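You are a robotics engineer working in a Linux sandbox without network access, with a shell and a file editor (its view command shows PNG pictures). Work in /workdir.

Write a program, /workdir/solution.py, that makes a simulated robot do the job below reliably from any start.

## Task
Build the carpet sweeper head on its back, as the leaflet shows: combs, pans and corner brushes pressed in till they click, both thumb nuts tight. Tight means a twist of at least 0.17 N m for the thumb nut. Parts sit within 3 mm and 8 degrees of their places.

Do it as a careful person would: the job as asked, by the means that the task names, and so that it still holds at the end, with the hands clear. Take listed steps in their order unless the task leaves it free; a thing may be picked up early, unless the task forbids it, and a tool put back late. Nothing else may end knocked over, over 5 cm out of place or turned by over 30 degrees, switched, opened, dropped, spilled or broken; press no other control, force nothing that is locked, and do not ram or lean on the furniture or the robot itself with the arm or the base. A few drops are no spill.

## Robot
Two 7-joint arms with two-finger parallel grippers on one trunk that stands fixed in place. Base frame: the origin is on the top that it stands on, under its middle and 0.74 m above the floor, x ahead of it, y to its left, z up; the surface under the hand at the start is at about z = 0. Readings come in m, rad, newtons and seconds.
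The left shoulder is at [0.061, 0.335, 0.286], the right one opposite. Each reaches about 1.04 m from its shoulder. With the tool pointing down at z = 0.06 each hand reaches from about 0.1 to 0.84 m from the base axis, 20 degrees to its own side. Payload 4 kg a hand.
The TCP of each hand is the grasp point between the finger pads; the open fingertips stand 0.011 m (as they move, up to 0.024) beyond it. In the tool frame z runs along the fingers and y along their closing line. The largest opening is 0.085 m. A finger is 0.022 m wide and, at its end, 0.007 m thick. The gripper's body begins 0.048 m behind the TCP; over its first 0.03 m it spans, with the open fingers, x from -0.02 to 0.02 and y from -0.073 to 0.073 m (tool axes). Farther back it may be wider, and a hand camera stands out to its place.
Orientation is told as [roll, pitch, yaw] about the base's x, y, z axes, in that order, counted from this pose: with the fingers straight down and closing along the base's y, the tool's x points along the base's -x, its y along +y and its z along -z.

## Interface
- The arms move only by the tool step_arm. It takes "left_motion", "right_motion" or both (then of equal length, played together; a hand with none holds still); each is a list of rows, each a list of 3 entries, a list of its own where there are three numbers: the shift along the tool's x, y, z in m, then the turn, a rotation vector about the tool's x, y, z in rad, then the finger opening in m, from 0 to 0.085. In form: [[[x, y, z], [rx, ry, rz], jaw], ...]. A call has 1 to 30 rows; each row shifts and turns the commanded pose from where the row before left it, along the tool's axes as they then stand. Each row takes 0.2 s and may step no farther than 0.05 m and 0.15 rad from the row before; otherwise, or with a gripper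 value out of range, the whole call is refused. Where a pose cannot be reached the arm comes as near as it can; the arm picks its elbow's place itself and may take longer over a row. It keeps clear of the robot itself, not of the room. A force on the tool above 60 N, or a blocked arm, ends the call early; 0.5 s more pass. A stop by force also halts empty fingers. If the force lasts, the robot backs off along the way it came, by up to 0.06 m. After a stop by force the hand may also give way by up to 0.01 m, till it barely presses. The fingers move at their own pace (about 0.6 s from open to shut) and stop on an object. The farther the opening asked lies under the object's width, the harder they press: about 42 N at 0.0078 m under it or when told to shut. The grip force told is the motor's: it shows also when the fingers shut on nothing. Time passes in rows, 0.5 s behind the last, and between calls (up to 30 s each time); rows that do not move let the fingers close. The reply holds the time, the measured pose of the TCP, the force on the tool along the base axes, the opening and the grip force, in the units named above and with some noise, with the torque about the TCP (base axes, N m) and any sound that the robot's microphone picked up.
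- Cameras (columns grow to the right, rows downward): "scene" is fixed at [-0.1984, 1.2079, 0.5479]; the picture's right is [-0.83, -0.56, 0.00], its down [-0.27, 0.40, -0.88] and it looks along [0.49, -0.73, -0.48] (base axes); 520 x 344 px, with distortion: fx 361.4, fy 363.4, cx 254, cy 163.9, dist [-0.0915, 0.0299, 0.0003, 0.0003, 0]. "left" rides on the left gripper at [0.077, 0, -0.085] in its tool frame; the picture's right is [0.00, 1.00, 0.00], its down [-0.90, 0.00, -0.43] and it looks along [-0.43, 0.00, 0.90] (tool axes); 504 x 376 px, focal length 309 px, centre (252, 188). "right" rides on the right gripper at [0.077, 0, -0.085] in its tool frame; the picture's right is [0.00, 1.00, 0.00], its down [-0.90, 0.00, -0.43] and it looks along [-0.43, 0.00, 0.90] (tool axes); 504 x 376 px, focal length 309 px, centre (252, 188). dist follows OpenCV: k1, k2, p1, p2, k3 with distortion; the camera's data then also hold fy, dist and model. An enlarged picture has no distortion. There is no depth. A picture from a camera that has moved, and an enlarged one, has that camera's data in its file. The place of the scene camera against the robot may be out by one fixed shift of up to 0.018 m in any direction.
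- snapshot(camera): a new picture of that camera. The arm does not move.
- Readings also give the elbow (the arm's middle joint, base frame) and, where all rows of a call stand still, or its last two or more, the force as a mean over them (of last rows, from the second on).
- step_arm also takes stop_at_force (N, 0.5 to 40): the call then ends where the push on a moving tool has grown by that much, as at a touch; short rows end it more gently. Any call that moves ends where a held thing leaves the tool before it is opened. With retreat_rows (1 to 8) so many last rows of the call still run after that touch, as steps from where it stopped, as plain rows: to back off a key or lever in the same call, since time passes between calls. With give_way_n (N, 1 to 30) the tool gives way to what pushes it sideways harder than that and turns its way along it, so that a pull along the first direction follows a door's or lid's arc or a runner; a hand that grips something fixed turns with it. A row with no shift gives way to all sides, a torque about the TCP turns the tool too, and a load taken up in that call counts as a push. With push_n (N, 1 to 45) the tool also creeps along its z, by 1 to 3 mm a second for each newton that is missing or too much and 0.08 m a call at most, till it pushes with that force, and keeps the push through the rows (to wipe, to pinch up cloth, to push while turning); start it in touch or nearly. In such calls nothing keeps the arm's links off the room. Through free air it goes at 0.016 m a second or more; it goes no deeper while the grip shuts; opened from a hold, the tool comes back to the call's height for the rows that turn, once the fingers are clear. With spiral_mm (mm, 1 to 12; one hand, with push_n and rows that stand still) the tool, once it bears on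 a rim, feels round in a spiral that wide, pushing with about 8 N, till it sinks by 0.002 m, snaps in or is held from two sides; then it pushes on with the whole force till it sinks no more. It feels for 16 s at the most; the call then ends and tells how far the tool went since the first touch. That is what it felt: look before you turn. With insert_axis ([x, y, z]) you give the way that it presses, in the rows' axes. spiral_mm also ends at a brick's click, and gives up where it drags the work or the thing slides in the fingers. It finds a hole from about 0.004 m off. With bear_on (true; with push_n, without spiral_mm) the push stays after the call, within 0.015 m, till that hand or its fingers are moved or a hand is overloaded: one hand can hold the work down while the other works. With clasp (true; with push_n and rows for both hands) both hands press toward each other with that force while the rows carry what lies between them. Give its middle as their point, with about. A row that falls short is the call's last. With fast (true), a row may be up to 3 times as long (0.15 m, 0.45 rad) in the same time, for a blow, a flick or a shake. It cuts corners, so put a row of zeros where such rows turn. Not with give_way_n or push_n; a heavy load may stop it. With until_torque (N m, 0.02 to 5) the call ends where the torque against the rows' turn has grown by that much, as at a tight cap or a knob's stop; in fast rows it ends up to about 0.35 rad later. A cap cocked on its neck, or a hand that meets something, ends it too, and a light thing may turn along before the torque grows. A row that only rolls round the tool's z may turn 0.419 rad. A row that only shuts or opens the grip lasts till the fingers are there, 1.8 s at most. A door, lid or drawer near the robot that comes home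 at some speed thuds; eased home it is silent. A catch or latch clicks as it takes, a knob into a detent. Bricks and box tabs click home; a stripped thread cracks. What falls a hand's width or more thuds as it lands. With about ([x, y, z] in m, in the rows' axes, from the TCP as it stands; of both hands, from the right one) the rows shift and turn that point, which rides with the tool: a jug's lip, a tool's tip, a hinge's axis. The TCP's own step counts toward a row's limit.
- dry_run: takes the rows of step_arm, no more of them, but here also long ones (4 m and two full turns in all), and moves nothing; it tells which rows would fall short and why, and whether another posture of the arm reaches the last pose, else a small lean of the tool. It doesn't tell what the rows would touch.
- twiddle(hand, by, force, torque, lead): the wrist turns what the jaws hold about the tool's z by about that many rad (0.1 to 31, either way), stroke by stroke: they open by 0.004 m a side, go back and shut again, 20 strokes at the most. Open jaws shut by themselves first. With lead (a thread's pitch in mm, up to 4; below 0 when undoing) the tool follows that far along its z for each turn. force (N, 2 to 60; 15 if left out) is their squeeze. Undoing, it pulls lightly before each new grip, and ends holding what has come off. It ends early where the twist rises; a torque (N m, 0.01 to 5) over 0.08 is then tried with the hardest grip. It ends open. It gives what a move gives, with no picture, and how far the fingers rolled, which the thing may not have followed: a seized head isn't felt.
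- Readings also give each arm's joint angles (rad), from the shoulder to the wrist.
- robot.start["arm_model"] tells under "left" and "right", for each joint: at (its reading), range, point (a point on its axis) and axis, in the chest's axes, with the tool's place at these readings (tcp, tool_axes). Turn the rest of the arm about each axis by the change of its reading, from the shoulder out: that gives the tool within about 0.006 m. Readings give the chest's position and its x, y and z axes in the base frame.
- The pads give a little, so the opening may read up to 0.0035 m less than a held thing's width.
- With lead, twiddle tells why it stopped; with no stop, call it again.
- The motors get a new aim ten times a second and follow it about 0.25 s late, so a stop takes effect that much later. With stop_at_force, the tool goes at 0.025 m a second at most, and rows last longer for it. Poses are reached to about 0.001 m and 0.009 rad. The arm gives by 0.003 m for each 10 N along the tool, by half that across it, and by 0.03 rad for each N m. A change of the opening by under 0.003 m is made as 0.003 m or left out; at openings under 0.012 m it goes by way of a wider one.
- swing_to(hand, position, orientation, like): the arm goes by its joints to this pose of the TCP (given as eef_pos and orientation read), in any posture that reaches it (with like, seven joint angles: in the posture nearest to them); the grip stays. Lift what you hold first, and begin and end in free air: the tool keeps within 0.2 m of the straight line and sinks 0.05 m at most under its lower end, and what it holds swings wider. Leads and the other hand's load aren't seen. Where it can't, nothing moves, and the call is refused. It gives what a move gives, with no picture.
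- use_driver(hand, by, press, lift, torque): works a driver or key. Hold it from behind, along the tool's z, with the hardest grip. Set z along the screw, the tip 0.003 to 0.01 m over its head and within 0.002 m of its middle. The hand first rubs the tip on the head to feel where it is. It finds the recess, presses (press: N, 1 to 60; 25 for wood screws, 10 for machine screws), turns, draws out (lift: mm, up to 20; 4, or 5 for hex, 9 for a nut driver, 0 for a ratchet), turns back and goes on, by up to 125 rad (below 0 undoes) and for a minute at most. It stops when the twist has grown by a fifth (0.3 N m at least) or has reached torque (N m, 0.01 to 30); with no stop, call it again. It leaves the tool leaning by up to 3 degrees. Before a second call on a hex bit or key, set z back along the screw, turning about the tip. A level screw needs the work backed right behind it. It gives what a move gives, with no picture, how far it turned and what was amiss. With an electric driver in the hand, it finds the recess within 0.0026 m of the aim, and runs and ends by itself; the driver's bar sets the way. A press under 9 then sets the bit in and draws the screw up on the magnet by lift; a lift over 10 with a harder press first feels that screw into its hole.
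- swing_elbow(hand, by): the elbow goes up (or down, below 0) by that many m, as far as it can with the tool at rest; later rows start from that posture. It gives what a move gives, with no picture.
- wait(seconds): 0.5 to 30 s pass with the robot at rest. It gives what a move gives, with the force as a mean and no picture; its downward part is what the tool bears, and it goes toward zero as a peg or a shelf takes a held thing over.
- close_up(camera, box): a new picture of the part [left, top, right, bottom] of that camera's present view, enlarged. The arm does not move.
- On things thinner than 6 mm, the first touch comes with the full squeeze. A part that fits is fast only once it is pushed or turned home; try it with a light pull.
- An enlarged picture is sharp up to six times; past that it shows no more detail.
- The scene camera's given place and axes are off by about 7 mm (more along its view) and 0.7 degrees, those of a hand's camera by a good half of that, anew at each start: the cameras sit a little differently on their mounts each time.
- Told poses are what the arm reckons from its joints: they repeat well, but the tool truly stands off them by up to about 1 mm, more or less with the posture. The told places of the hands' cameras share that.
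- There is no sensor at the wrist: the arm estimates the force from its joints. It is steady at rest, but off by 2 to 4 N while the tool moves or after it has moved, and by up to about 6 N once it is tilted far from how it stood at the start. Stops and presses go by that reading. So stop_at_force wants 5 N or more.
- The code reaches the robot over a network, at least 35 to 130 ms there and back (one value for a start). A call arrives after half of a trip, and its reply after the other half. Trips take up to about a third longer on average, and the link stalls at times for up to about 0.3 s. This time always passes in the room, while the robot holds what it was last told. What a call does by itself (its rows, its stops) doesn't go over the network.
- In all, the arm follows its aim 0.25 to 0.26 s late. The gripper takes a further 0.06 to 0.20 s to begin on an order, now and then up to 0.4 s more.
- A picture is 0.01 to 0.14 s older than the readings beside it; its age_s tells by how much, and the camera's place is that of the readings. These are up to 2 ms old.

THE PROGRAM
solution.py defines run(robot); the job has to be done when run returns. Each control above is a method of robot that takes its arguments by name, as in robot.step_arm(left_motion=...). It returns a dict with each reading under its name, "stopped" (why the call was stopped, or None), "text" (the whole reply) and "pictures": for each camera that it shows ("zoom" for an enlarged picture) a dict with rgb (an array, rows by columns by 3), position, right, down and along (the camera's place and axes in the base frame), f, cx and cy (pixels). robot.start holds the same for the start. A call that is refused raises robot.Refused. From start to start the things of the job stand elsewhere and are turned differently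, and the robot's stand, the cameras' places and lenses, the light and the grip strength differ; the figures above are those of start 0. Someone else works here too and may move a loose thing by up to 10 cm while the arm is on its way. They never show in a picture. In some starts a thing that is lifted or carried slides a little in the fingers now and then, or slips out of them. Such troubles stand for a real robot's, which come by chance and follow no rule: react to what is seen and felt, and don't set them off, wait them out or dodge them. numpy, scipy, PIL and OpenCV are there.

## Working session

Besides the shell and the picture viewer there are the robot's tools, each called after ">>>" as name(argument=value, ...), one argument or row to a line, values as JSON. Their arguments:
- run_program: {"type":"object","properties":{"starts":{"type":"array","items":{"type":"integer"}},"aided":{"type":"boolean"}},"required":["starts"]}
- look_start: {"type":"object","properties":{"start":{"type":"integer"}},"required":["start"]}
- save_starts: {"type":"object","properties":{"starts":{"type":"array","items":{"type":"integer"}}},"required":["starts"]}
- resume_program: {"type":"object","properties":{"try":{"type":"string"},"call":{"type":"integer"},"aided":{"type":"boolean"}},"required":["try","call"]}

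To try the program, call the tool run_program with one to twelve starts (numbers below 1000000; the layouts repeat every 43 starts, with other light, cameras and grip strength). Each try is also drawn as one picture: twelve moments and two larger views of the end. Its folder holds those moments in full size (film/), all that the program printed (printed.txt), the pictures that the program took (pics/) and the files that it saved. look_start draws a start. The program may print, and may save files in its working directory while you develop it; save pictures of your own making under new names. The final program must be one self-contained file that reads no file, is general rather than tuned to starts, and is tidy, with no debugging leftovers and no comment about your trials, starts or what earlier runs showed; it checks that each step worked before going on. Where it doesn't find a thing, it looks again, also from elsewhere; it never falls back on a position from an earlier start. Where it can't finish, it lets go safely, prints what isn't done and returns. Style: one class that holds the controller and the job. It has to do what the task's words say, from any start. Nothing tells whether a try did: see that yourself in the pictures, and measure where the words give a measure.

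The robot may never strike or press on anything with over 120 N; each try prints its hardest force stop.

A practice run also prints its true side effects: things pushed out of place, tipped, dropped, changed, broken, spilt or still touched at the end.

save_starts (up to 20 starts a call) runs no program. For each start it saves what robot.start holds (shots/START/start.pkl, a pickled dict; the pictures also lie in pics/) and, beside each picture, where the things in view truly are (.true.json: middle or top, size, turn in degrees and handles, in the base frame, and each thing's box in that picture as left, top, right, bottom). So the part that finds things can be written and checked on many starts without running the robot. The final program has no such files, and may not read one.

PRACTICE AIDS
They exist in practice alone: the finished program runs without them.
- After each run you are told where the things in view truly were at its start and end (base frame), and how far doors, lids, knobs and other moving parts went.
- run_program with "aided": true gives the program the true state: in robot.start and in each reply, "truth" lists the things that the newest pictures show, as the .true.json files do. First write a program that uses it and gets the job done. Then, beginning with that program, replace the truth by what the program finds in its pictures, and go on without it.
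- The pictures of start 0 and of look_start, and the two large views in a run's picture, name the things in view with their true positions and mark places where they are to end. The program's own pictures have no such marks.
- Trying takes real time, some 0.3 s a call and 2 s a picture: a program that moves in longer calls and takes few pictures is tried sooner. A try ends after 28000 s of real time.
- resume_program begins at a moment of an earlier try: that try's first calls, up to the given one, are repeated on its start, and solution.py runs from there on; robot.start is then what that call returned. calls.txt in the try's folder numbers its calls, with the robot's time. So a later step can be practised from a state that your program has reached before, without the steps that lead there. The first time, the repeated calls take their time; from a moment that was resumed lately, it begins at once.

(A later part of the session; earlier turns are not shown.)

```bash
cd /workdir; cat src/1_geom.py src/2_models.py
```

```text
"""Build a carpet sweeper head with two arms, in the order of its leaflet.

Every thing is modelled by boxes and cylinders. It is found by its colour and measured by
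fitting the model's edges to a hand camera's picture. A held part and its seat are measured
in the same picture, so that the errors of camera and arm drop out. Lengths are in metres,
those of the models in millimetres; a pose is a 4 x 4 matrix.
"""
from functools import lru_cache
from itertools import product
from types import SimpleNamespace as Record

import cv2
import numpy as np
from numpy.linalg import inv, norm
from scipy.optimize import linear_sum_assignment
from scipy.spatial import cKDTree
from scipy.spatial.transform import Rotation

MM = 0.001
PI = np.pi
BOTH = (-1, 1)
HANDS = ("left", "right")
OTHER = {"left": "right", "right": "left"}
SIDE = {"left": 1, "right": -1}


# ---------------------------------------------------------------- poses

def pose(position=(0, 0, 0), turn=(0, 0, 0)):
    result = np.eye(4)
    result[:3, :3] = cv2.Rodrigues(np.array(turn, float))[0]
    result[:3, 3] = position
    return result


def shift(x=0.0, y=0.0, z=0.0):
    return pose((x, y, z))


def spin(x=0.0, y=0.0, z=0.0):
    return pose(turn=(x, y, z))


def apply(frame, points):
    return np.asarray(points) @ frame[:3, :3].T + frame[:3, 3]


def turn_of(frame):
    return Rotation.from_matrix(frame[:3, :3]).as_rotvec()


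def wrap(angle):
    return (angle + PI) % (2 * PI) - PI


def gap(a, b):
    """Distance between two poses as seen from above."""
    return norm(a[:2, 3] - b[:2, 3])


def upright(frame):
    """The pose at that place and heading that stands flat on the table."""
    return pose((*frame[:2, 3], 0), (0, 0, np.arctan2(frame[1, 0], frame[0, 0])))


def plumb(tool):
    """The tool's frame, turned about the closing line so that its z points as nearly down as it can."""
    return tool @ spin(y=np.arctan2(-tool[2, 0], -tool[2, 2]))


DOWN = spin(x=PI)
READING_ZERO = spin(y=PI)
NOMINAL_MOUNT = shift(0.0768, 0, -0.0846) @ spin(y=-0.445) @ spin(z=PI / 2)


# ---------------------------------------------------------------- solids

def box(x0, x1, y0, y1, z0, z1, round_about=-1):
    return [min(x0, x1), min(y0, y1), min(z0, z1), max(x0, x1), max(y0, y1), max(z0, z1), round_about]


def post(x, y, radius, z0, z1):
    return box(x - radius, x + radius, y - radius, y + radius, z0, z1, 2)


def axle(radius, x0, x1):
    return box(x0, x1, -radius, radius, -radius, radius, 0)


def solid(blocks):
    """The union of boxes and cylinders."""
    blocks = np.array(blocks, float)
    low, high, axis = blocks[:, :3] * MM, blocks[:, 3:6] * MM, blocks[:, 6].astype(int)
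    return Record(middle=(low + high) / 2, half=(high - low) / 2, axis=axis, low=low.min(0), high=high.max(0),
                  radial=(axis[:, None] >= 0) & (np.arange(3) != axis[:, None]),
                  radius=norm(np.maximum(-low.min(0), high.max(0))))


def distance(shape, points):
    """Signed distance from each point to the solid."""
    offset = np.abs(points[:, None] - shape.middle)
    beyond = offset - shape.half
    is_round = shape.axis >= 0
    if is_round.any():
        radial = shape.radial[is_round]
        rim = norm(offset[:, is_round] * radial, axis=2) - (shape.half[is_round] * radial).max(1)
        end = (beyond[:, is_round] * ~radial).sum(2)
        beyond[:, is_round] = np.stack([rim, end, np.full_like(rim, -1)], 2)
    return (norm(np.maximum(beyond, 0), axis=2) + np.minimum(beyond.max(2), 0)).min(1)


def crosses(shape, points, eye, grow=-0.05 * MM, behind=False):
    """Whether the solid lies between each point and the eye (or, with behind, anywhere on that line)."""
    half = shape.half + grow
    start = (points[:, None] - shape.middle) / half
    way = (eye - points)[:, None] / half + 1e-9
    a = (way * way * shape.radial).sum(2) + 1e-12
    b = (start * way * shape.radial).sum(2)
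    square = b * b - a * ((start * start * shape.radial).sum(2) - 1)
    root = np.sqrt(np.maximum(square, 0))
    enter = np.maximum((-start / way - 1 / np.abs(way)).max(2), (-b - root) / a)
    leave = np.minimum((-start / way + 1 / np.abs(way)).min(2), (-b + root) / a)
    return ((square > 0) & (leave > enter) & (behind | (leave > 0))).any(1)


def spaced(length, step):
    """Evenly spread values within -1..1, about a step apart on that length."""
    count = max(1, round(length / step))
    return (2 * np.arange(count) + 1) / count - 1


def modelled(blocks, step, holes=(), tinted=None, edgeless=()):
    """A solid with samples of its convex edges, and of the inside of its first (tinted) blocks."""
    shape, unit, rows = solid([*blocks, *edgeless]), np.eye(3), []
    shape.step, shape.edged = step * MM, len(blocks)
    for middle, half, axis in zip(shape.middle[:len(blocks)], shape.half, shape.axis):
        for k in range(3) if axis < 0 else [axis]:
            along, a, b = unit[k], unit[(k + 1) % 3], unit[(k + 2) % 3]
            if axis < 0:
                rows += [(middle + half * (t * along + i * a + j * b), along, a, b)
                         for t in spaced(2 * half[k], shape.step) for i in BOTH for j in BOTH]
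                continue
            for angle in PI * spaced(max(2 * PI * half @ a, 10 * shape.step), shape.step):
                out = np.cos(angle) * a + np.sin(angle) * b
                rows += [(middle + half * (out + i * along), np.cross(along, out), out, along) for i in BOTH]
    points, tangents, a, b = np.array(rows).transpose(1, 0, 2)
    filled = sum(distance(shape, points + 0.15 * MM * (i * a + j * b)) < 0 for i in BOTH for j in BOTH)
    shape.points, shape.tangents = points[filled == 1], tangents[filled == 1]
    for radius, z in holes:
        angle = PI * spaced(24, 1)
        out = np.c_[np.cos(angle), np.sin(angle), 0 * angle]
        shape.points = np.r_[shape.points, (radius * out + [0, 0, z]) * MM]
        shape.tangents = np.r_[shape.tangents, np.cross([0, 0, 1], out)]
    cloud = np.random.default_rng(0).uniform(shape.low, shape.high, (3000, 3))
    shape.filling = cloud[distance(solid([*blocks[:tinted], *edgeless]), cloud) < -0.6 * MM][:80]
    return shape


def edges_seen(shape, eye):
    """Points and tangents of the edges and cylinder flanks that show from the eye."""
    points, tangents = [shape.points], [shape.tangents]
    for middle, half, axis, radial in zip(shape.middle[:shape.edged], shape.half, shape.axis, shape.radial):
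        towards, radius = (eye - middle) * radial, (half * radial).max()
        if axis < 0 or norm(towards) < 1.2 * radius:
            continue
        along, cosine = np.eye(3)[axis], radius / norm(towards)
        line = middle + cosine ** 2 * towards + np.outer(spaced(2 * half[axis], shape.step), half * along)
        aside = cosine * np.sqrt(1 - cosine ** 2) * np.cross(along, towards)
        points += [line + aside, line - aside]
        tangents += [np.tile(along, (2 * len(line), 1))]
    points, tangents = np.vstack(points), np.vstack(tangents)
    shown = ~crosses(shape, points, eye)
    return points[shown], tangents[shown]


def skin(shape, step):
    """Points on the surface of a solid, for clearance checks."""
    found = []
    for middle, half, radial in zip(shape.middle, shape.half, shape.radial):
        grid = np.stack(np.meshgrid(*[np.linspace(-1, 1, 2 + int(2 * h / step)) for h in half]), -1).reshape(-1, 3)
        grid = grid[np.abs(grid).max(1) == 1]
        grid /= np.where(radial, np.maximum(1, norm(grid * radial, axis=1))[:, None], 1)
        found.append(middle + half * grid)
    return np.vstack(found)


# ---------------------------------------------------------------- the kit

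def housing_shape():
    blocks = [box(-118, 118, -98, 98, 0, 4)]
    for s in BOTH:
        blocks += [box(-118, 118, s * 94.85, s * 98, 0, 43.9), box(s * 114.8, s * 118, -98, 98, 0, 43.9),
                   box(-88, 88, s * 37.5, s * 39.5, 1, 8.8), box(-88, 88, s * 54.5, s * 56.5, 1, 8.8),
                   box(s * 86, s * 90.5, -96, 96, 1, 37), box(s * 109.85, s * 116, -96, 96, 1, 37),
                   post(s * 100.2, 0, 7, 1, 44), post(s * 100.2, 0, 3, 1, 59.5),
                   box(-114, 114, s * 97, s * 100.7, 17, 26.2),
                   box(s * 86, s * 90.5, -18.6, 18.6, 1, 44), box(s * 109.85, s * 116, -48.1, 48.1, 1, 44)]
        for t in BOTH:
            blocks += [box(s * 86, s * 90.5, t * 26.4, t * 48.1, 1, 44), box(s * 86, s * 90.5, t * 55.9, t * 96, 1, 44),
                       box(s * 109.85, s * 116, t * 55.9, t * 96, 1, 44), box(s * 116, s * 130, t * 69, t * 91, 0, 40),
                       post(s * 135, t * 80, 14.85, 0, 44), post(s * 135, t * 80, 2.3, 1, 53.3)]
    return modelled(blocks, 3)


def rack_shape():
    blocks = [box(-95, 95, -25, 25, 0, 4.5)]
    for x in RACK_SLOTS:
        for s in BOTH:
            blocks += [box(x + s * 10.1, x + s * 15.2, y0, y1, 1, top)
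                       for y0, y1, top in ((-12, 12, 27), (-12, -4, 34), (4, 12, 34))]
    return modelled(blocks, 3, tinted=1)


def cradle_shape():
    blocks = [box(-92, 92, -54.6, 54.6, 0, 4.5)]
    for s in BOTH:
        blocks += [box(s * 86, s * 92, y0, y1, 1, top)
                   for y0, y1, top in ((-54.6, 54.6, 25), (-54.6, -40, 32), (-32, 32, 32), (40, 54.6, 32))]
    return modelled(blocks, 3)


RACK_SLOTS = (-78, -26, 26, 78)
SHAPES = {
    "housing": housing_shape(),
    "rack": rack_shape(),
    "cradle": cradle_shape(),
    "comb": modelled([box(-84.9, 84.9, -6.95, 6.95, 0.2, 3.8), box(-70, 70, -1.5, 1.5, 1, 37.7)], 2),
    "pan": modelled([box(-83.1, 83.1, -15.05, 15.05, 0, 1), box(-3, 3, -14.95, 14.95, 1, 39.95)]
                    + [box(-83.5, 83.5, s * 15.95, s * 18.5, 31.8, 32.4) for s in BOTH]
                    + [box(s * 83.55, s * 85.5, -16, 16, 31.8, 32.4) for s in BOTH], 2.5,
                    edgeless=[block for s in BOTH for x, y, z in ((83.1, 15.05, 0.5), (84.3, 16.8, 16)) for block in (
                        box(-x, x, s * (y - 2), s * y, z, z + 16), box(s * (x - 2), s * x, -y, y, z, z + 16))]),
    "wheel": modelled([axle(23.2, -4.5, 4.5), axle(21.7, -6, 6), axle(16.5, -6.25, 6.25), axle(4.5, -9, 9),
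                       axle(3, -13.2, 13.2)], 1.5, tinted=2),
    "roller": modelled([axle(20.5, -64.5, -16.4), axle(20.5, 16.4, 64.5), axle(8.6, -78.2, 78.2),
                        axle(4.9, -85.1, 85.1), axle(3, -89.2, 89.2)], 2, tinted=2),
    "guard": modelled([box(-14.45, 14.45, -27.4, 27.4, 0.2, 7.8)]
                      + [box(s * 9.75, s * 14.45, -82.85, 82.85, 0.2, 7.8) for s in BOTH]
                      + [box(-14.45, 14.45, s * 76.7, s * 82.85, 0.2, 7.8) for s in BOTH], 2,
                      holes=((3.55, 7.9), (3.55, 0.1))),
    "nut": modelled([post(0, 0, 12.4, 0, 10.5)], 1, holes=((3.2, 10.5), (3.2, 0))),
    "brush": modelled([post(0, 0, 13.9, 0.3, 9.8)], 1, edgeless=[post(0, 0, 12.5, 1, 19)]),
}
BULKS = dict(SHAPES, brush=modelled([post(0, 0, 13.9, 0, 19)], 1),
             leaflet=solid([box(-93 + 8.7 * k, 97, -210, 210, 0, 13.3 * (k + 1)) for k in range(20)]),
             robot=solid([post(0, 0, 50, 0, 55), post(0, 0, 25, 0, 120), box(-100, 78, -28, 28, 105, 135),
                          post(-60, 0, 42, 105, 145), box(-60, 15, -18, 18, 120, 300), box(-260, -30, -18, 18, 250, 900),
                          post(60, 330, 47, 0, 340), post(60, -330, 47, 0, 340)]))
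SKINS = {kind: skin(BULKS[kind], 0.005) for kind in SHAPES}


def fingertip(opening):
    """How far the fingertips stand beyond the TCP; they move on an arc."""
    return np.sqrt(0.0575 ** 2 - (opening / 2 - 0.0057) ** 2) - 0.0332


@lru_cache(maxsize=None)
def gripper(opening_mm):
    """The hand at that opening: what hides things from its camera, and its surface in three degrees of detail."""
    y, tip = opening_mm / 2, fingertip(opening_mm * MM) / MM
    fingers, links = [], []
    for s in BOTH:
        fingers += [box(-11, 11, s * y, s * (y + 7.5), tip - 37.5, tip),
                    box(-7, 7, s * (y + 7), s * (y + 12), tip - 37.5, tip - 6)]
        links += [box(-14, 14, s * y, s * (y + 18), tip - 52, tip - 36),
                  box(-20, 20, s * y, s * (y + 32), tip - 62, tip - 43),
                  box(-20, 20, 0, s * (y / 2 + 52), -100, tip - 60)]
    body = [post(0, 0, 47, -330, -85), box(35, 104, -16, 16, -118, -76), box(-62, -35, -18, 18, -110, -66),
            box(30, 88, -46, 46, -165, -125)]
    return Record(shape=solid(fingers + links), fingers=skin(solid(fingers), 0.005),
                  links=skin(solid(links), 0.014), body=skin(solid(body), 0.03))


OPEN_PADS = modelled([block for s in BOTH for block in (
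    box(-10.95, 11, s * 42.85, s * 49.55, -26.8, 7.8), box(0, 11.2, s * 44.27, s * 49.55, -25.8, 6.8),
    box(-8.5, 8.5, s * 42.85, s * 49.55, 0, 10.8))], 1.2)
```

```bash
cd /workdir; cat src/3_vision.py
```

```text
# ---------------------------------------------------------------- pictures

def make_view(picture, tool, mount, opening):
    image = cv2.GaussianBlur(picture["rgb"].astype(np.float32), (0, 0), 0.7)
    return Record(image=image, tool=tool, camera=tool @ mount, f=picture["f"], masks={},
                  centre=np.array([picture["cx"], picture["cy"]]) - 0.5,
                  hand=(gripper(round(opening / MM)).shape, tool))


def project(view, points):
    local = (points - view.camera[:3, 3]) @ view.camera[:3, :3]
    return local[..., :2] / np.maximum(local[..., 2:], 0.01) * view.f + view.centre


def rays(view, pixels):
    flat = (pixels - view.centre) / view.f
    return np.c_[flat, np.ones(len(flat))] @ view.camera[:3, :3].T


def on_level(view, pixels, z):
    """Where the pixels' rays meet the level z."""
    way, eye = rays(view, pixels), view.camera[:3, 3]
    return eye + way * ((z - eye[2]) / np.minimum(way[:, 2:], -0.05))


def in_frame(view, pixels, border=3):
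    return ((pixels > border) & (pixels < np.array(view.image.shape[1::-1]) - 1 - border)).all(-1)


def sample(image, pixels, outside=None):
    border = cv2.BORDER_REPLICATE if outside is None else cv2.BORDER_CONSTANT
    return cv2.remap(image, np.clip(pixels, -9, 9999).astype(np.float32), None, cv2.INTER_LINEAR,
                     borderMode=border, borderValue=outside or 0)


def covered(view, points, blockers, grow=1.2 * MM):
    """Whether each point is hidden by one of the (shape, pose) pairs."""
    hidden = np.zeros(len(points), bool)
    for shape, frame in blockers:
        back = inv(frame)
        hidden |= crosses(shape, apply(back, points), apply(back, view.camera[:3, 3]), grow)
    return hidden


def colour_mask(view, colour):
    """1 where the picture has that colour, 0 where it has not, and NaN behind the fingers."""
    if not view.masks:
        image = view.image
        light = image.max(2)
        plain = (light - image.min(2) < 0.3 * light) & (light > 0.7 * np.percentile(light, 70))
        grey = np.median(image[plain], axis=0) if plain.sum() > 500 else np.full(3, 140.0)
        tint = (image / grey).astype(np.float32)
        hue, strength, value = cv2.split(cv2.cvtColor(tint, cv2.COLOR_RGB2HSV))
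        vivid = strength * value > 0.05
        around = cv2.morphologyEx(cv2.blur(value, (3, 3)), cv2.MORPH_CLOSE, patch(view, 0.045))
        speckle = np.sqrt(np.abs(cv2.cornerMinEigenVal(value, 5))) > 0.028 * (cv2.blur(value, (5, 5)) + 0.05)
        speckle = cv2.morphologyEx(np.uint8(speckle & (strength < 0.45)), cv2.MORPH_OPEN, patch(view, 0.014))
        green = (hue > 75) & (hue < 170) & (strength > 0.17) & (strength * value > 0.035)
        rows, columns = light.shape
        grid = np.mgrid[2:rows:4, 2:columns:4][::-1].transpose(1, 2, 0)
        fingers = covered(view, view.camera[:3, 3] + rays(view, grid.reshape(-1, 2)), [view.hand])
        fingers = cv2.resize(fingers.reshape(grid.shape[:2]).astype(np.float32), (columns, rows)) > 0.2
        masks = {
            "red": vivid & ((hue < 14) | (hue > 340)) & (strength > 0.38),
            "yellow": vivid & (hue > 36) & (hue < 68) & (strength > np.clip(1.5 - value, 0.16, 0.55)),
            "wood": vivid & (hue > 15) & (hue < 43) & (strength > 0.27),
            "brown": (hue > 8) & (hue < 42) & (strength > 0.25) & (value < 0.75),
            "green": green,
            "greenness": np.clip(4 * (tint[..., 1] - tint[..., [0, 2]].max(2)), 0, 2),
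            "tufted": cv2.morphologyEx(green | speckle, cv2.MORPH_CLOSE, patch(view, 0.008)),
            "blue": vivid & (hue > 195) & (hue < 235) & (strength > 0.38),
            "dark": (value < 0.62 * around) & (strength * value < 0.13),
            "inked": (strength > 0.3) | (value < 0.6 * around),
            "bare": (strength < 0.22) & (value > 0.7 * around),
            "grey": strength < 0.22}
        view.masks = {name: np.where(fingers, np.nan, mask).astype(np.float32) for name, mask in masks.items()}
    return view.masks[colour]


def patch(view, width):
    """A square of pixels that is about that wide on the table."""
    size = max(3, int(width * view.f / view.camera[2, 3]) | 1)
    return np.ones((size, size), np.uint8)


def search(score, spread, count=1000, rounds=4):
    """Random search around zero that narrows down on the best trials; score(trials, fineness)."""
    random = np.random.default_rng(1)
    best = np.zeros((1, len(spread)))
    for k in range(rounds):
        noise = random.normal(size=(count, len(spread))) * spread * (0.6 * 0.45 ** k if k else 1.2)
        trials = np.r_[best, best[random.integers(len(best), size=count)] + noise]
        scores = score(trials, 0.5 ** k)
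        best = trials[np.argsort(-scores)[:max(3, 24 >> k)]]
    return best[0], scores.max()


def edge_model(shape, frame, view, about, blockers, outline):
    """The model's visible edge points in the picture: pixels, normals, their change with the pose, px per m."""
    eye = apply(inv(frame), view.camera[:3, 3])
    points, tangents = edges_seen(shape, eye)
    world = apply(frame, points)
    keep = in_frame(view, project(view, world))
    keep[keep] = ~covered(view, world[keep], blockers)
    points, tangents, world = points[keep], tangents[keep], world[keep]
    across = np.cross(tangents, points - eye)
    across /= norm(across, axis=1, keepdims=True) + 1e-12
    if outline:
        ahead, back = (crosses(shape, points + s * 0.7 * MM * across, eye, behind=True) for s in (1, -1))
        world, across = world[ahead != back], (across * np.where(ahead, -1, 1)[:, None])[ahead != back]
    across = across @ frame[:3, :3].T
    normals = (across @ view.camera[:3, :3])[:, :2]
    length = norm(normals, axis=1, keepdims=True) + 1e-9
    scale = view.f / ((world - view.camera[:3, 3]) @ view.camera[:3, 2:3]) / length
    local = across @ about[:3, :3]
    slopes = np.c_[local, np.cross(apply(inv(about), world), local)] * scale
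    return project(view, world), normals / length, slopes, scale[:, 0]


def edge_profiles(image, pixels, normals, offsets):
    """Contrast across each edge point at these offsets; in a mask, the fall from inside to outside."""
    step = offsets[1] - offsets[0]
    line = np.r_[offsets[0] - step, offsets, offsets[-1] + step]
    spots = pixels[:, None] + line[:, None] * normals[:, None]
    along = (normals[:, ::-1] * [1, -1])[:, None]
    values = sum(sample(image, spots + k * along) for k in (-1.7, 0, 1.7)) / 3
    fall = values[:, :-2] - values[:, 2:]
    return norm(fall, axis=2) if image.ndim == 3 else 60 * np.maximum(np.nan_to_num(fall), 0)


def align(shape, frame, view, spread, about=None, blockers=None, mask=None):
    """Fit a model's edges to a picture, or its outline to a mask.

    spread is the doubt about the pose: three shifts and three turns in the frame about.
    Gives the fitted pose and the share of the model's edge points that lie on an edge.
    """
    about = pose(frame[:3, 3]) if about is None else about
    blockers = [view.hand] if blockers is None else blockers
    image = view.image if mask is None else cv2.GaussianBlur(mask, (3, 3), 0.8)
    spread, change, share = np.array(spread, float), np.zeros(6), 0.0

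    def moved():
        return about @ pose(change[:3], change[3:]) @ inv(about) @ frame

    for doubt in (1.0, 0.25, 0.0):
        pixels, normals, slopes, scale = edge_model(shape, moved(), view, about, blockers, mask is not None)
        if len(pixels) < 15:
            return frame, 0.0
        wander = norm(slopes * spread * doubt, axis=1)
        if np.percentile(wander, 90) > 1:
            some = slice(None, None, 1 + len(pixels) // 500)
            change += best_overlay(image, pixels[some], normals[some], slopes[some], spread, doubt, change)
        if doubt < 1:
            change, share = snap_to_edges(image, pixels, normals, slopes, scale, spread, change)
    return moved(), share


def best_overlay(image, pixels, normals, slopes, spread, doubt, change):
    """The change of pose that lays the most edge points on contrast."""
    wander = np.percentile(norm(slopes * spread * doubt, axis=1), 90)
    step = max(1.0, wander / 20)
    count = int(3 * wander / step) + 4
    contrast = edge_profiles(image, pixels, normals, step * np.arange(-count, count + 1))
    contrast = (contrast / (contrast + 25)).astype(np.float32)
    starts = np.arange(len(pixels)) * (2 * count + 1)

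    def score(trials, fineness):
        width = int(0.3 * wander * fineness / step) | 1
        table = cv2.blur(cv2.dilate(contrast, np.ones((1, width), np.uint8)), (width, 1))
        table[:, [0, -1]] = 0
        index = np.clip(trials @ slopes.T / step + count + 0.5, 0, 2 * count).astype(int)
        return table.ravel()[index + starts].mean(1) - 0.003 * (((change + trials) / spread) ** 2).sum(1)

    return search(score, spread * doubt)[0]


def snap_to_edges(image, pixels, normals, slopes, scale, spread, start):
    """Robust least squares on the nearest strong edges. In the share of hits, the rarest direction counts extra."""
    offsets, rows = np.arange(-7, 7.1, 0.5), np.arange(len(pixels))
    contrast = edge_profiles(image, pixels, normals, offsets)
    left, middle, right = contrast[:, :-2], contrast[:, 1:-1], contrast[:, 2:]
    peaks = np.sqrt(middle) * ((middle >= left) & (middle >= right) & (middle > 3))
    places = offsets[1:-1] + 0.25 * (right - left) / np.maximum(2 * middle - left - right, 1e-3)
    tolerance = np.maximum(0.7, 0.3 * MM * scale)
    change = start.copy()
    for slack in (3, 2, 1.5, 1, 1, 1):
        expected = slopes @ (change - start)
        pick = (peaks * np.exp(-((offsets[1:-1] - expected[:, None]) / (2 * slack * tolerance[:, None])) ** 2)).argmax(1)
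        strength = peaks[rows, pick] ** 2
        miss = np.where(strength > 0, places[rows, pick] - expected, 0)
        weight = strength / (strength + 10) / (1 + (miss / (slack * tolerance)) ** 2) / tolerance ** 2
        weight *= min(1, 150 / len(pixels))
        change += np.linalg.solve((slopes.T * weight) @ slopes + np.diag(spread ** -2),
                                  slopes.T @ (weight * miss) - change / spread ** 2)
    rare = (normals @ np.linalg.eigh(normals.T @ normals)[1][:, 0]) ** 4 + 1e-9
    return change, np.average((strength > 5) & (np.abs(miss) < 1.5 * tolerance), weights=1 + rare / rare.mean())
```

```bash
cd /workdir; cat src/4_finding.py
```

```text
# ---------------------------------------------------------------- finding things

COLOURS = {"housing": "red", "rack": "wood", "cradle": "wood", "comb": "yellow", "pan": "blue", "wheel": "grey",
           "roller": "wood", "guard": "dark", "nut": "yellow", "brush": "tufted"}
TILTS = {"comb": (0, 1.728), "pan": (0, PI / 2, PI), "brush": (0, PI / 2, PI), "nut": (0, PI / 2)}
ON_TABLE = (0.004, 0.004, 0.0005, 0.003, 0.003, 0.03)


def new_thing(kind, frame, base=None, lost=False):
    """A thing on the table or on a base. It has a seat once it is built in, and remembers where it was not found."""
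    return Record(kind=kind, frame=frame, base=base, lost=lost, seat=None, mistaken=[])


def resting(kind, tilt=0.0):
    """The pose of a thing that rests on the table at the origin, tipped about its x."""
    points = apply(spin(x=tilt), SKINS[kind])
    low, high = points.min(0), points.max(0)
    return shift(0, -(low[1] + high[1]) / 2, -low[2]) @ spin(x=tilt)


def contents(kind, frame):
    """Kind and pose of the parts that a full holder bears."""
    if kind == "rack":
        return [("wheel", frame @ shift(x * MM, 0, 0.030)) for x in RACK_SLOTS]
    return [("roller", frame @ shift(0, s * 0.036, 0.028)) for s in BOTH if kind == "cradle"]


def placed(trials, points):
    """The points, turned and shifted on the table by each trial (x, y, yaw)."""
    flat = (points[:, 0] + 1j * points[:, 1]) * np.exp(1j * trials[:, 2:]) + trials[:, :1] + 1j * trials[:, 1:2]
    return np.stack([flat.real, flat.imag, np.broadcast_to(points[:, 2], flat.shape)], -1)


def coverage(views, colour, points):
    """For each set of points, the share of their sightings that show the colour."""
    total = count = 0
    for view in views:
        values = sample(colour_mask(view, colour), project(view, points), outside=np.nan)
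        total, count = total + np.nansum(values, -1), count + np.isfinite(values).sum(-1)
    return total / np.maximum(count, 0.8 * points.shape[-2])


def best_place(views, colour, inside, outside, trials, spread):
    """Near the best of the trials, the place where the inside points show the colour and the outside ones don't."""
    def score(some):
        return coverage(views, colour, placed(some, inside)) - 0.7 * coverage(views, colour, placed(some, outside))

    start = trials[score(trials).argmax()]
    change, best = search(lambda some, _: score(start + some), np.array(spread), count=200)
    x, y, yaw = start + change
    return pose((x, y, 0), (0, 0, yaw)), best


@lru_cache(maxsize=None)
def probes(kind, tilt):
    """Points within a resting thing, and points on the table around it."""
    rest, shape = resting(kind, tilt), SHAPES[kind]
    reach = shape.radius + 0.02
    ground = np.random.default_rng(0).uniform((-reach, -reach, 0), (reach, reach, 0), (4000, 3))
    outline = apply(rest, SKINS[kind])[:, :2]
    away = cKDTree(outline).query(ground[:, :2])[0]
    return apply(rest, shape.filling), ground[(away > 0.004) & (away < 0.011)][:60]


def shown_share(view, kind, frame):
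    points = apply(frame, SHAPES[kind].filling)
    return np.isfinite(sample(colour_mask(view, COLOURS[kind]), project(view, points)[None], outside=np.nan)).mean()


def sightings(kind, views, tilts, others, near=None, within=0.0):
    """Things of a kind that rest on the table beside the others, the likeliest first.

    With near, only those within that distance of this pose.
    """
    shape, colour, random, found = SHAPES[kind], COLOURS[kind], np.random.default_rng(2), []
    size = np.sort(shape.high - shape.low)
    for view in views:
        mask = cv2.morphologyEx(np.uint8(colour_mask(view, colour) == 1), cv2.MORPH_CLOSE,
                                patch(view, 0.018 if kind == "rack" else 0.004))
        count, labels, stats, _ = cv2.connectedComponentsWithStats(mask)
        areas = stats[:, cv2.CC_STAT_AREA] * (view.camera[2, 3] / view.f) ** 2 / (size[1] * size[2])
        for label in np.flatnonzero((areas > 0.08) & (areas < 12) & (np.arange(count) > 0)):
            pixels = random.permutation(np.argwhere(labels == label)[:, ::-1])[:500]
            spots = on_level(view, pixels, size[0] / 2)
            spots = spots[~covered(view, spots, bulks(others), grow=0.002)]
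            if near is not None:
                spots = spots[norm(spots[:, :2] - near[:2, 3], axis=1) < within + shape.radius]
            for _ in range(3):
                spots = spots[~covered(view, spots, bulks(found), grow=0.006)]
                if areas[label] * len(spots) < (0.2 if areas[label] > 0.5 else 0.06) * len(pixels):
                    break
                thing = max((fit for tilt in tilts for fit in fit_blob(kind, views, tilt, spots, random)),
                            key=lambda fit: fit.quality, default=None)
                if thing is None or thing.quality < 0.3:
                    break
                found.append(thing)
    found = [thing for thing in found if near is None or gap(thing.frame, near) < within]
    found.sort(key=lambda thing: -thing.quality)
    return [a for k, a in enumerate(found) if not any(overlap(a, b) for b in found[:k])]


def overlap(a, b):
    points = apply(inv(b.frame) @ a.frame, SHAPES[a.kind].filling)
    return np.mean(distance(BULKS[b.kind], points) < 0.004) > 0.15


def bulks(things):
    return [(BULKS[thing.kind], thing.frame) for thing in things]


def fit_blob(kind, views, tilt, spots, random):
    """Lay a resting thing over the spots of a coloured blob; a tipped one both ways round."""
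    shape, colour = SHAPES[kind], COLOURS[kind]
    shares = [in_frame(view, project(view, spots)).mean() for view in views]
    views = [views[k] for k in np.argsort(shares)[::-1][:3] if shares[k] > 0]
    trials = np.c_[spots[random.integers(len(spots), size=700), :2], random.uniform(-PI, PI, 700)]
    place, score = best_place(views, colour, *probes(kind, tilt), trials, (0.15 * shape.radius,) * 2 + (0.12,))
    for turn in [0, PI] if 0 < tilt < PI else [0]:
        if score > 0.4:
            frame = place @ spin(z=turn) @ resting(kind, tilt)
            view = max(views, key=lambda view: shown_share(view, kind, frame))
            blockers = [view.hand] + [(SHAPES[part], at) for part, at in contents(kind, frame)]
            frame, quality = measure(kind, frame, view, 2.5, blockers)
            yield Record(kind=kind, frame=frame, quality=quality * likeness(kind, frame, views))


def measure(kind, frame, view, doubt, blockers):
    """Fit a resting thing, first to its colour's outline and then to its edges; gives pose and share of edges."""
    spread = np.multiply(ON_TABLE, (doubt, doubt, 1, 1, 1, doubt))
    frame, outline = align(BULKS[kind], frame, view, spread, blockers=blockers, mask=colour_mask(view, COLOURS[kind]))
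    frame, edges = fit_edges(kind, frame, view, np.multiply(ON_TABLE, 0.5), blockers)
    return frame, (outline + edges) / 2


def fit_edges(kind, frame, view, spread, blockers, about=None):
    """Fit a thing to its edges; a brush, whose bristles mislead, to the outline of its green body."""
    mask = colour_mask(view, "greenness") if kind == "brush" else None
    return align(SHAPES[kind], frame, view, spread, about, blockers, mask)


def likeness(kind, frame, views):
    """How well the colours within a thing's outline bear it out, from 0 to 1."""
    filling = apply(frame, SHAPES[kind].filling)[None]
    share = coverage(views, COLOURS[kind], filling)[0]
    if kind == "brush":
        share *= min(1, 0.6 + 4 * max(coverage([view], "green", filling)[0] for view in views))
    return share


def find_leaflet(views, housing):
    """The leaflet stands behind the housing; its nine red drawings give its place."""
    def face(across, up):
        return np.array([(-0.097 + 0.55 * u, a, 0.835 * u) for a in across for u in up])

    drawings = face([y + d for y in (-0.135, 0, 0.135) for d in (-0.025, 0, 0.025)],
                    [u + d for u in (0.047, 0.122, 0.214) for d in (-0.008, 0.008)])
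    margins = np.r_[face((-0.205, -0.069, 0.069, 0.205), np.linspace(0.01, 0.26, 8)),
                    face(np.linspace(-0.2, 0.2, 9), (0.003, 0.085, 0.17, 0.27))]
    trials = np.random.default_rng(3).uniform(-1, 1, (3000, 3)) * (0.15, 0.15, 0.5) + (*housing[:2, 3], 0) + (0.31, 0, 0)
    return best_place(views, "inked", drawings, margins, trials, (0.02, 0.02, 0.08))[0]
```

```bash
cd /workdir; cat src/5_planning.py
```

```text
# ---------------------------------------------------------------- reach

SHOULDER = {hand: np.array([0.06, 0.33 * SIDE[hand], 0.286]) for hand in HANDS}
UPPER_ARM, FOREARM, WRIST = 0.4208, 0.3143, 0.3095
NEAREST, FARTHEST = 0.249, 0.727
CARRY_HEIGHT = 0.082
BEARINGS = (1.25, 0.42, -0.42, -1.25)


def excess(value, easy, limit):
    """A cost that is 0 up to the easy value, climbs steeply near the limit and is infinite beyond it."""
    share = np.maximum((value - easy) / (limit - easy), 0)
    return np.where(share > 1, np.inf, share ** 2 + 2 * share ** 16)


def strain(hand, tools):
    """How awkward each of these tool poses is for the arm with its elbow up; infinite out of reach."""
    x, y, z, position = np.moveaxis(tools[..., :3, :], -1, 0)
    wrist = position - WRIST * z - SHOULDER[hand]
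    span, out = norm(wrist, axis=-1), norm(wrist[..., :2], axis=-1)
    pitch = np.arctan2(out, wrist[..., 2]) + np.arccos(
        np.clip((span ** 2 + FOREARM ** 2 - UPPER_ARM ** 2) / (2 * span * FOREARM), -1, 1))
    forearm = np.concatenate([wrist[..., :2] * (np.sin(pitch) / out)[..., None], np.cos(pitch)[..., None]], -1)
    bend = np.arccos(np.clip((forearm * z).sum(-1), -1, 1))
    twist = np.arctan2((forearm * y).sum(-1), (forearm * x).sum(-1))
    return (excess(span, 0.68, FARTHEST) + excess(span, 0.29, NEAREST) + excess(bend, 1.7, 1.98) + excess(bend, 0.5, 0.25)
            + 2 * excess(np.abs(twist), 1.4, 2.85) + excess(np.abs(np.arctan2(wrist[..., 1], wrist[..., 0])), 1.9, 2.5)
            + 2 * excess(np.arccos(np.clip(-z[..., 2], -1, 1)), 0, 1.3))


def to_polar(hand, tool):
    """The wrist's radius, bearing and height about the shoulder, and the tool's lean and twist against that bearing."""
    wrist = apply(tool, (0, 0, -WRIST)) - SHOULDER[hand]
    bearing = np.arctan2(wrist[1], wrist[0])
    turned = spin(z=-bearing) @ tool @ DOWN
    quaternion = Rotation.from_matrix(turned[:3, :3]).as_quat()
    twist = wrap(2 * np.arctan2(quaternion[2], quaternion[3]))
    return np.array([norm(wrist[:2]), bearing, wrist[2], *turn_of(turned @ spin(z=-twist))[:2], twist])


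def from_polar(hand, polar):
    radius, bearing, height, lean_x, lean_y, twist = polar
    return (pose(SHOULDER[hand], (0, 0, bearing)) @ pose((radius, 0, height), (lean_x, lean_y, 0)) @ spin(z=twist)
            @ DOWN @ shift(z=WRIST))


def in_span(polar, margin):
    """The polar pose with its radius brought within the arm's span."""
    least, most = (np.sqrt(max(span ** 2 - polar[2] ** 2, 0.04)) for span in (NEAREST + margin, FARTHEST - margin))
    return np.r_[np.clip(polar[0], least, most), polar[1:]]


def reachable(hand, tool, margin=0.004):
    return from_polar(hand, in_span(to_polar(hand, tool), margin))


def eye_over(hand, point, height):
    """The tool pose from which the hand's camera looks straight down on a point, or as near as the arm gets."""
    way = point[:2] - SHOULDER[hand][:2]
    camera = pose((*point[:2], height), (0, 0, np.arctan2(way[1], way[0]))) @ DOWN @ spin(z=PI / 2)
    return reachable(hand, camera @ inv(NOMINAL_MOUNT), 0.02)


def lookout(hand, bearing, radius=0.43):
    """A high tool pose for a picture of the table at that bearing from the shoulder, counted outwards."""
    return eye_over(hand, SHOULDER[hand] + radius * np.array([np.cos(bearing), SIDE[hand] * np.sin(bearing), 0]), 0.53)


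# ---------------------------------------------------------------- clearance

MARGINS = {"leaflet": 0.004, "robot": 0.006, "housing": 0.0, "rack": 0.0, "cradle": 0.0}


def clearance(points, things, table=True):
    """The distance from each point to the nearest thing, less that thing's margin, up to 0.05 m."""
    nearest = np.full(len(points), 0.05)
    for thing in things:
        shape, local = BULKS[thing.kind], apply(inv(thing.frame), points)
        close = ((local > shape.low - 0.05) & (local < shape.high + 0.05)).all(1)
        if close.any():
            away = distance(shape, local[close]) - MARGINS.get(thing.kind, 0.0005)
            nearest[close] = np.minimum(nearest[close], away)
    return np.minimum(nearest, points[:, 2]) if table else nearest


def crowding(tool, width, slack, things, leeway=0.0):
    """How cramped the hand is as it comes in along its fingers and grips; infinite where it would touch."""
    cost = 0.0
    for opening, back in ((width, 0), (width + 2 * slack, 0), (width + 2 * slack, 0.03)):
        hand, at = gripper(round(opening / MM)), tool @ shift(z=-back)
        for points, easy, limit in ((hand.fingers, 0.002, 0.0005), (hand.links, 0.02, 0.003), (hand.body, 0.045, 0.002)):
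            cost += excess(clearance(apply(at, points), things).min() + leeway, easy, limit) / 3
            if cost == np.inf:
                return cost
    return cost


# ---------------------------------------------------------------- grasps

ACROSS, LENGTHWISE = np.eye(4), spin(z=PI / 2)


def grips(kind, points, turns, width, depths, leans, slack, cost=0.0):
    """Ways to hold a part: at a point, leaning about the closing line, the fingertips' low corner a depth below it."""
    found, hand = [], gripper(round(width) + 3)
    for point, turn, depth, lean in product(points, turns, depths, [0] + [s * lean for lean in leans for s in BOTH]):
        corner = -np.sign(lean) * 0.011
        tool = (pose(np.multiply(point, MM)) @ turn @ DOWN @ shift(corner * max(0, 1 - abs(lean) / 0.8), 0, depth * MM)
                @ spin(y=lean) @ shift(-corner, 0, -fingertip(width * MM)))
        if distance(BULKS[kind], apply(tool, np.r_[hand.fingers, hand.links])).min() > 0.0005:
            found.append(Record(tool=tool, width=width * MM, slack=slack * MM,
                                cost=cost + 0.01 * norm(point[:2]) + 0.5 * (1 - depth / depths[0])))
    return found


SIDEWAYS = [spin(x=s * PI / 2) @ spin(z=turn) for s in BOTH for turn in (0, PI)]
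LEANS = (0.15, 0.3, 0.45, 0.6, 0.8)
GRIPS = {
    "comb": grips("comb", [(x, 0, 28) for x in (0, -25, 25)], [ACROSS], 3, [14], LEANS, 4)
    + grips("comb", [(x, 0, 2) for x in (83.5, 81)], SIDEWAYS, 4, [4.5, 3], LEANS, 4),
    "pan": grips("pan", [(0, 0, 30)], [LENGTHWISE], 6, [12, 5], LEANS, 4)
    + grips("pan", [(0, 0, 20)], [ACROSS], 37, [8], LEANS, 4, cost=0.5),
    "wheel": grips("wheel", [(0, 0, 16)], [LENGTHWISE], 12.5, [8, 4.5, 2], [], 3),
    "roller": grips("roller", [(0, 0, 0)], [ACROSS], 17.2, [4], LEANS, 2)
    + grips("roller", [(s * 40, 0, 0) for s in BOTH], [ACROSS], 41, [6], LEANS, 3, cost=1),
    "guard": grips("guard", [(0, y, 4) for y in (0, -48, 48)], [LENGTHWISE], 29, [2.6], LEANS, 3),
    "nut": grips("nut", [(0, 0, 5.5)], [ACROSS], 24, [3.8], LEANS, 3),
    "housing": grips("housing", [(x, s * 96.4, 42) for x in (0, -50, 50) for s in BOTH], [ACROSS], 3.2, [10, 4], LEANS, 4)
    + grips("housing", [(135, s * 80, 38) for s in BOTH], [ACROSS, spin(z=PI)], 29.7, [8], LEANS, 3, cost=2),
    "brush": grips("brush", [(0, 0, 6)], [ACROSS], 27.8, [3.5], LEANS, 3),
}
HALF_TURNS = np.array([np.eye(4), spin(z=PI)])
ROLLS = np.array([turn @ spin(x=roll) for turn in HALF_TURNS for roll in PI / 18 * np.arange(36)])
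TURNS = np.array([spin(z=turn) for turn in PI / 12 * np.arange(24)])
SYMMETRIES = {"comb": HALF_TURNS, "pan": HALF_TURNS, "guard": HALF_TURNS, "wheel": ROLLS, "roller": ROLLS,
              "nut": TURNS, "brush": TURNS, "housing": HALF_TURNS}
SEATING = dict(GRIPS, nut=GRIPS["nut"][:1])


def holds(hand, kind, frame, grip):
    """The equivalent poses of a part at that place, with the strain of holding it so there and above it."""
    frames = frame @ SYMMETRIES[kind]
    tools = frames @ grip.tool
    return frames, strain(hand, tools) + strain(hand, shift(z=0.05) @ tools)


def repeats(tools, shunned):
    """For each tool pose, how many of those at which something went wrong it is like."""
    return sum((np.abs(tools - failed)[:, :3] < (0.2, 0.2, 0.2, 0.02)).all((1, 2)) for failed in shunned)


def best_hold(hand, kind, frame, grip, things, shunned=()):
    """The cheapest clear way to hold a part at that place: its cost and the part's equivalent pose."""
    frames, costs = holds(hand, kind, frame, grip)
    costs += 1.5 * repeats(frames @ grip.tool, shunned)
    best = np.inf, None
    for k in np.argsort(costs):
        if costs[k] >= best[0]:
            break
        cost = costs[k] + crowding(frames[k] @ grip.tool, grip.width, grip.slack, things)
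        best = (cost, frames[k]) if cost < best[0] else best
    return best


def best_grip(kind, places, things, shunned=(), hands=HANDS, ways=None):
    """The cheapest hand and grip that suit a part at all of these places; without any, the cost is infinite."""
    options = [(grip.cost + sum(holds(hand, kind, place, grip)[1].min() for place in places), hand, grip)
               for hand in hands for grip in ways or GRIPS[kind]]
    best = Record(cost=np.inf)
    for least, hand, grip in sorted(options, key=lambda option: option[0]):
        if least >= best.cost:
            break
        found = [best_hold(hand, kind, place, grip, things, shunned) for place in places]
        cost = grip.cost + sum(cost for cost, _ in found)
        if cost < best.cost:
            best = Record(cost=cost, hand=hand, grip=grip, frames=[frame for _, frame in found])
    return best


def screwing_arc(hand, place, grip, things):
    """The pose in which to set a nut on its stud, and how far the hand can turn it from there with a stroke to spare."""
    frames, costs = holds(hand, "nut", place, grip)
    costs += [crowding(frame @ grip.tool, grip.width, grip.slack, things) for frame in frames]
    cost, first, steps = min((costs[first - np.arange(steps + 5)].max() - 0.3 * steps, first, steps)
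                             for first in range(len(frames)) for steps in range(1, 15))
    return (frames[first], steps * PI / 12) if cost < np.inf and abs(grip.tool[2, 2]) > 0.995 else (None, 0)


def find_room(housing, home, seats, things, shunned):
    """If a seat is hardly in reach, a grip on the housing and the small shift that mends it best; else None."""
    def cost_after(move):
        around = [Record(kind=thing.kind, frame=move @ thing.frame) if thing is housing or thing.base is housing else thing
                  for thing in things + [housing]]
        return max(best_grip(seat.kind, [move @ housing.frame @ seat.place], around, ways=SEATING[seat.kind]).cost
                   for seat in seats)

    present = cost_after(np.eye(4))
    if present < 6:
        return None
    outline, others = apply(housing.frame, SKINS["housing"][::20]), [thing for thing in things if thing.base is not housing]
    room = min(0.004, clearance(outline, others, table=False).min() - 0.001)
    moves = [pose(home[:3, 3] - housing.frame[:3, 3]) @ shift(way * np.cos(angle), way * np.sin(angle))
             for way in (0.013, 0.026, 0.038) for angle in PI / 6 * np.arange(12)]
    options = [(cost_after(move) + 60 * gap(move @ housing.frame, home), move) for move in moves
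               if clearance(apply(move, outline), others, table=False).min() > room]
    for cost, move in sorted(options, key=lambda option: option[0]):
        if cost > present - 2 or cost == np.inf:
            break
        plan = best_grip("housing", [housing.frame, move @ housing.frame], things, shunned)
        if plan.cost < np.inf:
            plan.shift = move
            return plan
    return None


def find_meeting(giver, given, kind, grip, things, shunned):
    """Tool poses in the air at which both hands hold a part, the giver by its present grip; or None."""
    taker, best = OTHER[giver], None
    frames = np.tile(np.eye(4), (12000, 1, 1))
    frames[:, :3, :3] = Rotation.random(len(frames), 0).as_matrix()
    frames[:, :3, 3] = np.random.default_rng(0).uniform((0.24, -0.08, 0.17), (0.42, 0.08, 0.24), (len(frames), 3))
    giving = frames @ given.tool
    mine, theirs = (np.vstack([hand.fingers, hand.links, hand.body])
                    for hand in (gripper(round(way.width / MM) + 10) for way in (given, grip)))
    mine = cKDTree(apply(given.tool, mine))
    for symmetry in SYMMETRIES[kind]:
        if mine.query(apply(symmetry @ grip.tool, theirs))[0].min() < (0.012 if kind == "wheel" else 0.02):
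            continue
        taking = frames @ symmetry @ grip.tool
        apart = SIDE[giver] * ((giving - taking) @ (0, 0, -WRIST, 1))[:, 1]
        costs = (strain(giver, giving) + strain(taker, taking) + excess(apart, 0.42, 0.25) + 3 * repeats(taking, shunned)
                 + strain(giver, giving @ shift(z=-0.1)) + strain(taker, taking @ shift(z=-0.11)))
        for k in np.argsort(costs)[:5]:
            cost = costs[k] + crowding(giving[k], given.width, 0.04, things) + crowding(taking[k], grip.width, 0.04, things)
            if cost < (best.cost if best else np.inf):
                best = Record(cost=cost, giver=giving[k], taker=taking[k])
    return best


def find_relay(hand, kind, grip, seat, things, views):
    """A bare spot amid the kit where the hand can stand its part upright, and from where some hand can seat it."""
    random = np.random.default_rng(len(things))
    kit = np.array([thing.frame[:2, 3] for thing in things if thing.kind in SHAPES])
    trials = np.c_[random.choice(kit, 2500) + random.uniform(-0.2, 0.2, (2500, 2)), random.uniform(0, PI, 2500)]
    trials = trials[(trials[:, 0] > 0.08) & (trials[:, 0] < 0.62) & (np.abs(trials[:, 1] - seat[1, 3]) < 0.5)]
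    body = apply(resting(kind), SKINS[kind][::1 + len(SKINS[kind]) // 30])
    room = clearance(placed(trials, body).reshape(-1, 3), things, table=False).reshape(len(trials), -1).min(1)
    trials, room = trials[room > 0.012], room[room > 0.012]
    if not len(trials):
        return None
    ground = placed(trials, np.r_[body * (1, 1, 0), probes(kind, 0)[1]])
    bare = np.max([coverage([view], "bare", ground) for view in views], axis=0)
    frames = np.array([pose((x, y, 0), (0, 0, yaw)) @ resting(kind) for x, y, yaw in trials])[:, None]
    takers = [taker for taker in HANDS if best_grip(kind, [seat], things, (), [taker], SEATING[kind]).cost < np.inf]
    costs = (excess(room, 0.045, 0.012) + excess(bare, 1, 0.9) + norm(trials[:, :2] - seat[:2, 3], axis=1)
             + holds(hand, kind, frames, grip)[1].min(1)
             + np.min([holds(taker, kind, frames, GRIPS[kind][0])[1].min(1) for taker in takers] + [room + np.inf], 0))
    for k in np.argsort(costs)[:15]:
        cost, frame = best_hold(hand, kind, frames[k, 0], grip, things)
        if cost + costs[k] < np.inf and best_grip(kind, [frame, seat], things, (), takers, SEATING[kind]).cost < np.inf:
            return frame
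    return None


# ---------------------------------------------------------------- the job

def seats(kind, xs, ys, z):
    return [Record(kind=kind, place=shift(x * MM, y * MM, z * MM)) for x in xs for y in ys]


LEAFLET = (seats("comb", [0], [-47, 47], 4), seats("pan", [0], [-75.7, 75.7], 4),
           seats("wheel", [-100.2, 100.2], [-52, 52], 40), seats("roller", [0], [-22.5, 22.5], 40),
           seats("guard", [-100.2, 100.2], [0], 44), seats("nut", [-100.2, 100.2], [0], 52),
           seats("brush", [-135, 135], [-80, 80], 44))
STOCK = {"cradle": 1, "pan": 2, "comb": 2, "rack": 1, "guard": 2, "nut": 2, "brush": 4}
BASES = ("housing", "rack", "cradle")
LAID_IN = ("wheel", "roller", "guard")
ENTRIES = {"comb": (0.044, 0.009), "pan": (0.044, 0.009), "wheel": (0.030, 0.010), "roller": (0.026, 0.010),
           "guard": (0.022,), "nut": (0.012,), "brush": (0.014,)}
PROBES = np.array([(0, 0), (0, 0), (1.7, 0), (-1.7, 0), (0, 1.4), (0, -1.4)]) * MM
PUSHES = (10, 16, 22, 28, 34, 40, 44, 47)
TIGHT, PITCH_MM, WRIST_ROOM = 0.26, 1.0, 1.9
OPEN, NARROWEST = 0.085, 0.013
GIVE = np.array([0.00015, 0.00015, 0.0004])
ON_BASE = (0.0015, 0.001, 0.001, 0.002, 0.01, 0.01)
GRIPPED = (0.002, 0.0003, 0.0002, 0.003, 0.004, 0.004)
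SLID = (0.0002, 0.0002, 0.003, 0.002, 0.02, 0.002)
ASKEW = (0.004, 0.0003, 0.005, 0.004, 0.15, 0.004)
PASSED = (0.003, 0.002, 0.003, 0.01, 0.04, 0.01)
DETOURS = sorted(product((0, 0.04, 0.1, 0.2, 0.3), (0, 0.05, 0.1, 0.17, 0.25, -0.06)), key=lambda way: 2 * way[0] + abs(way[1]))
```

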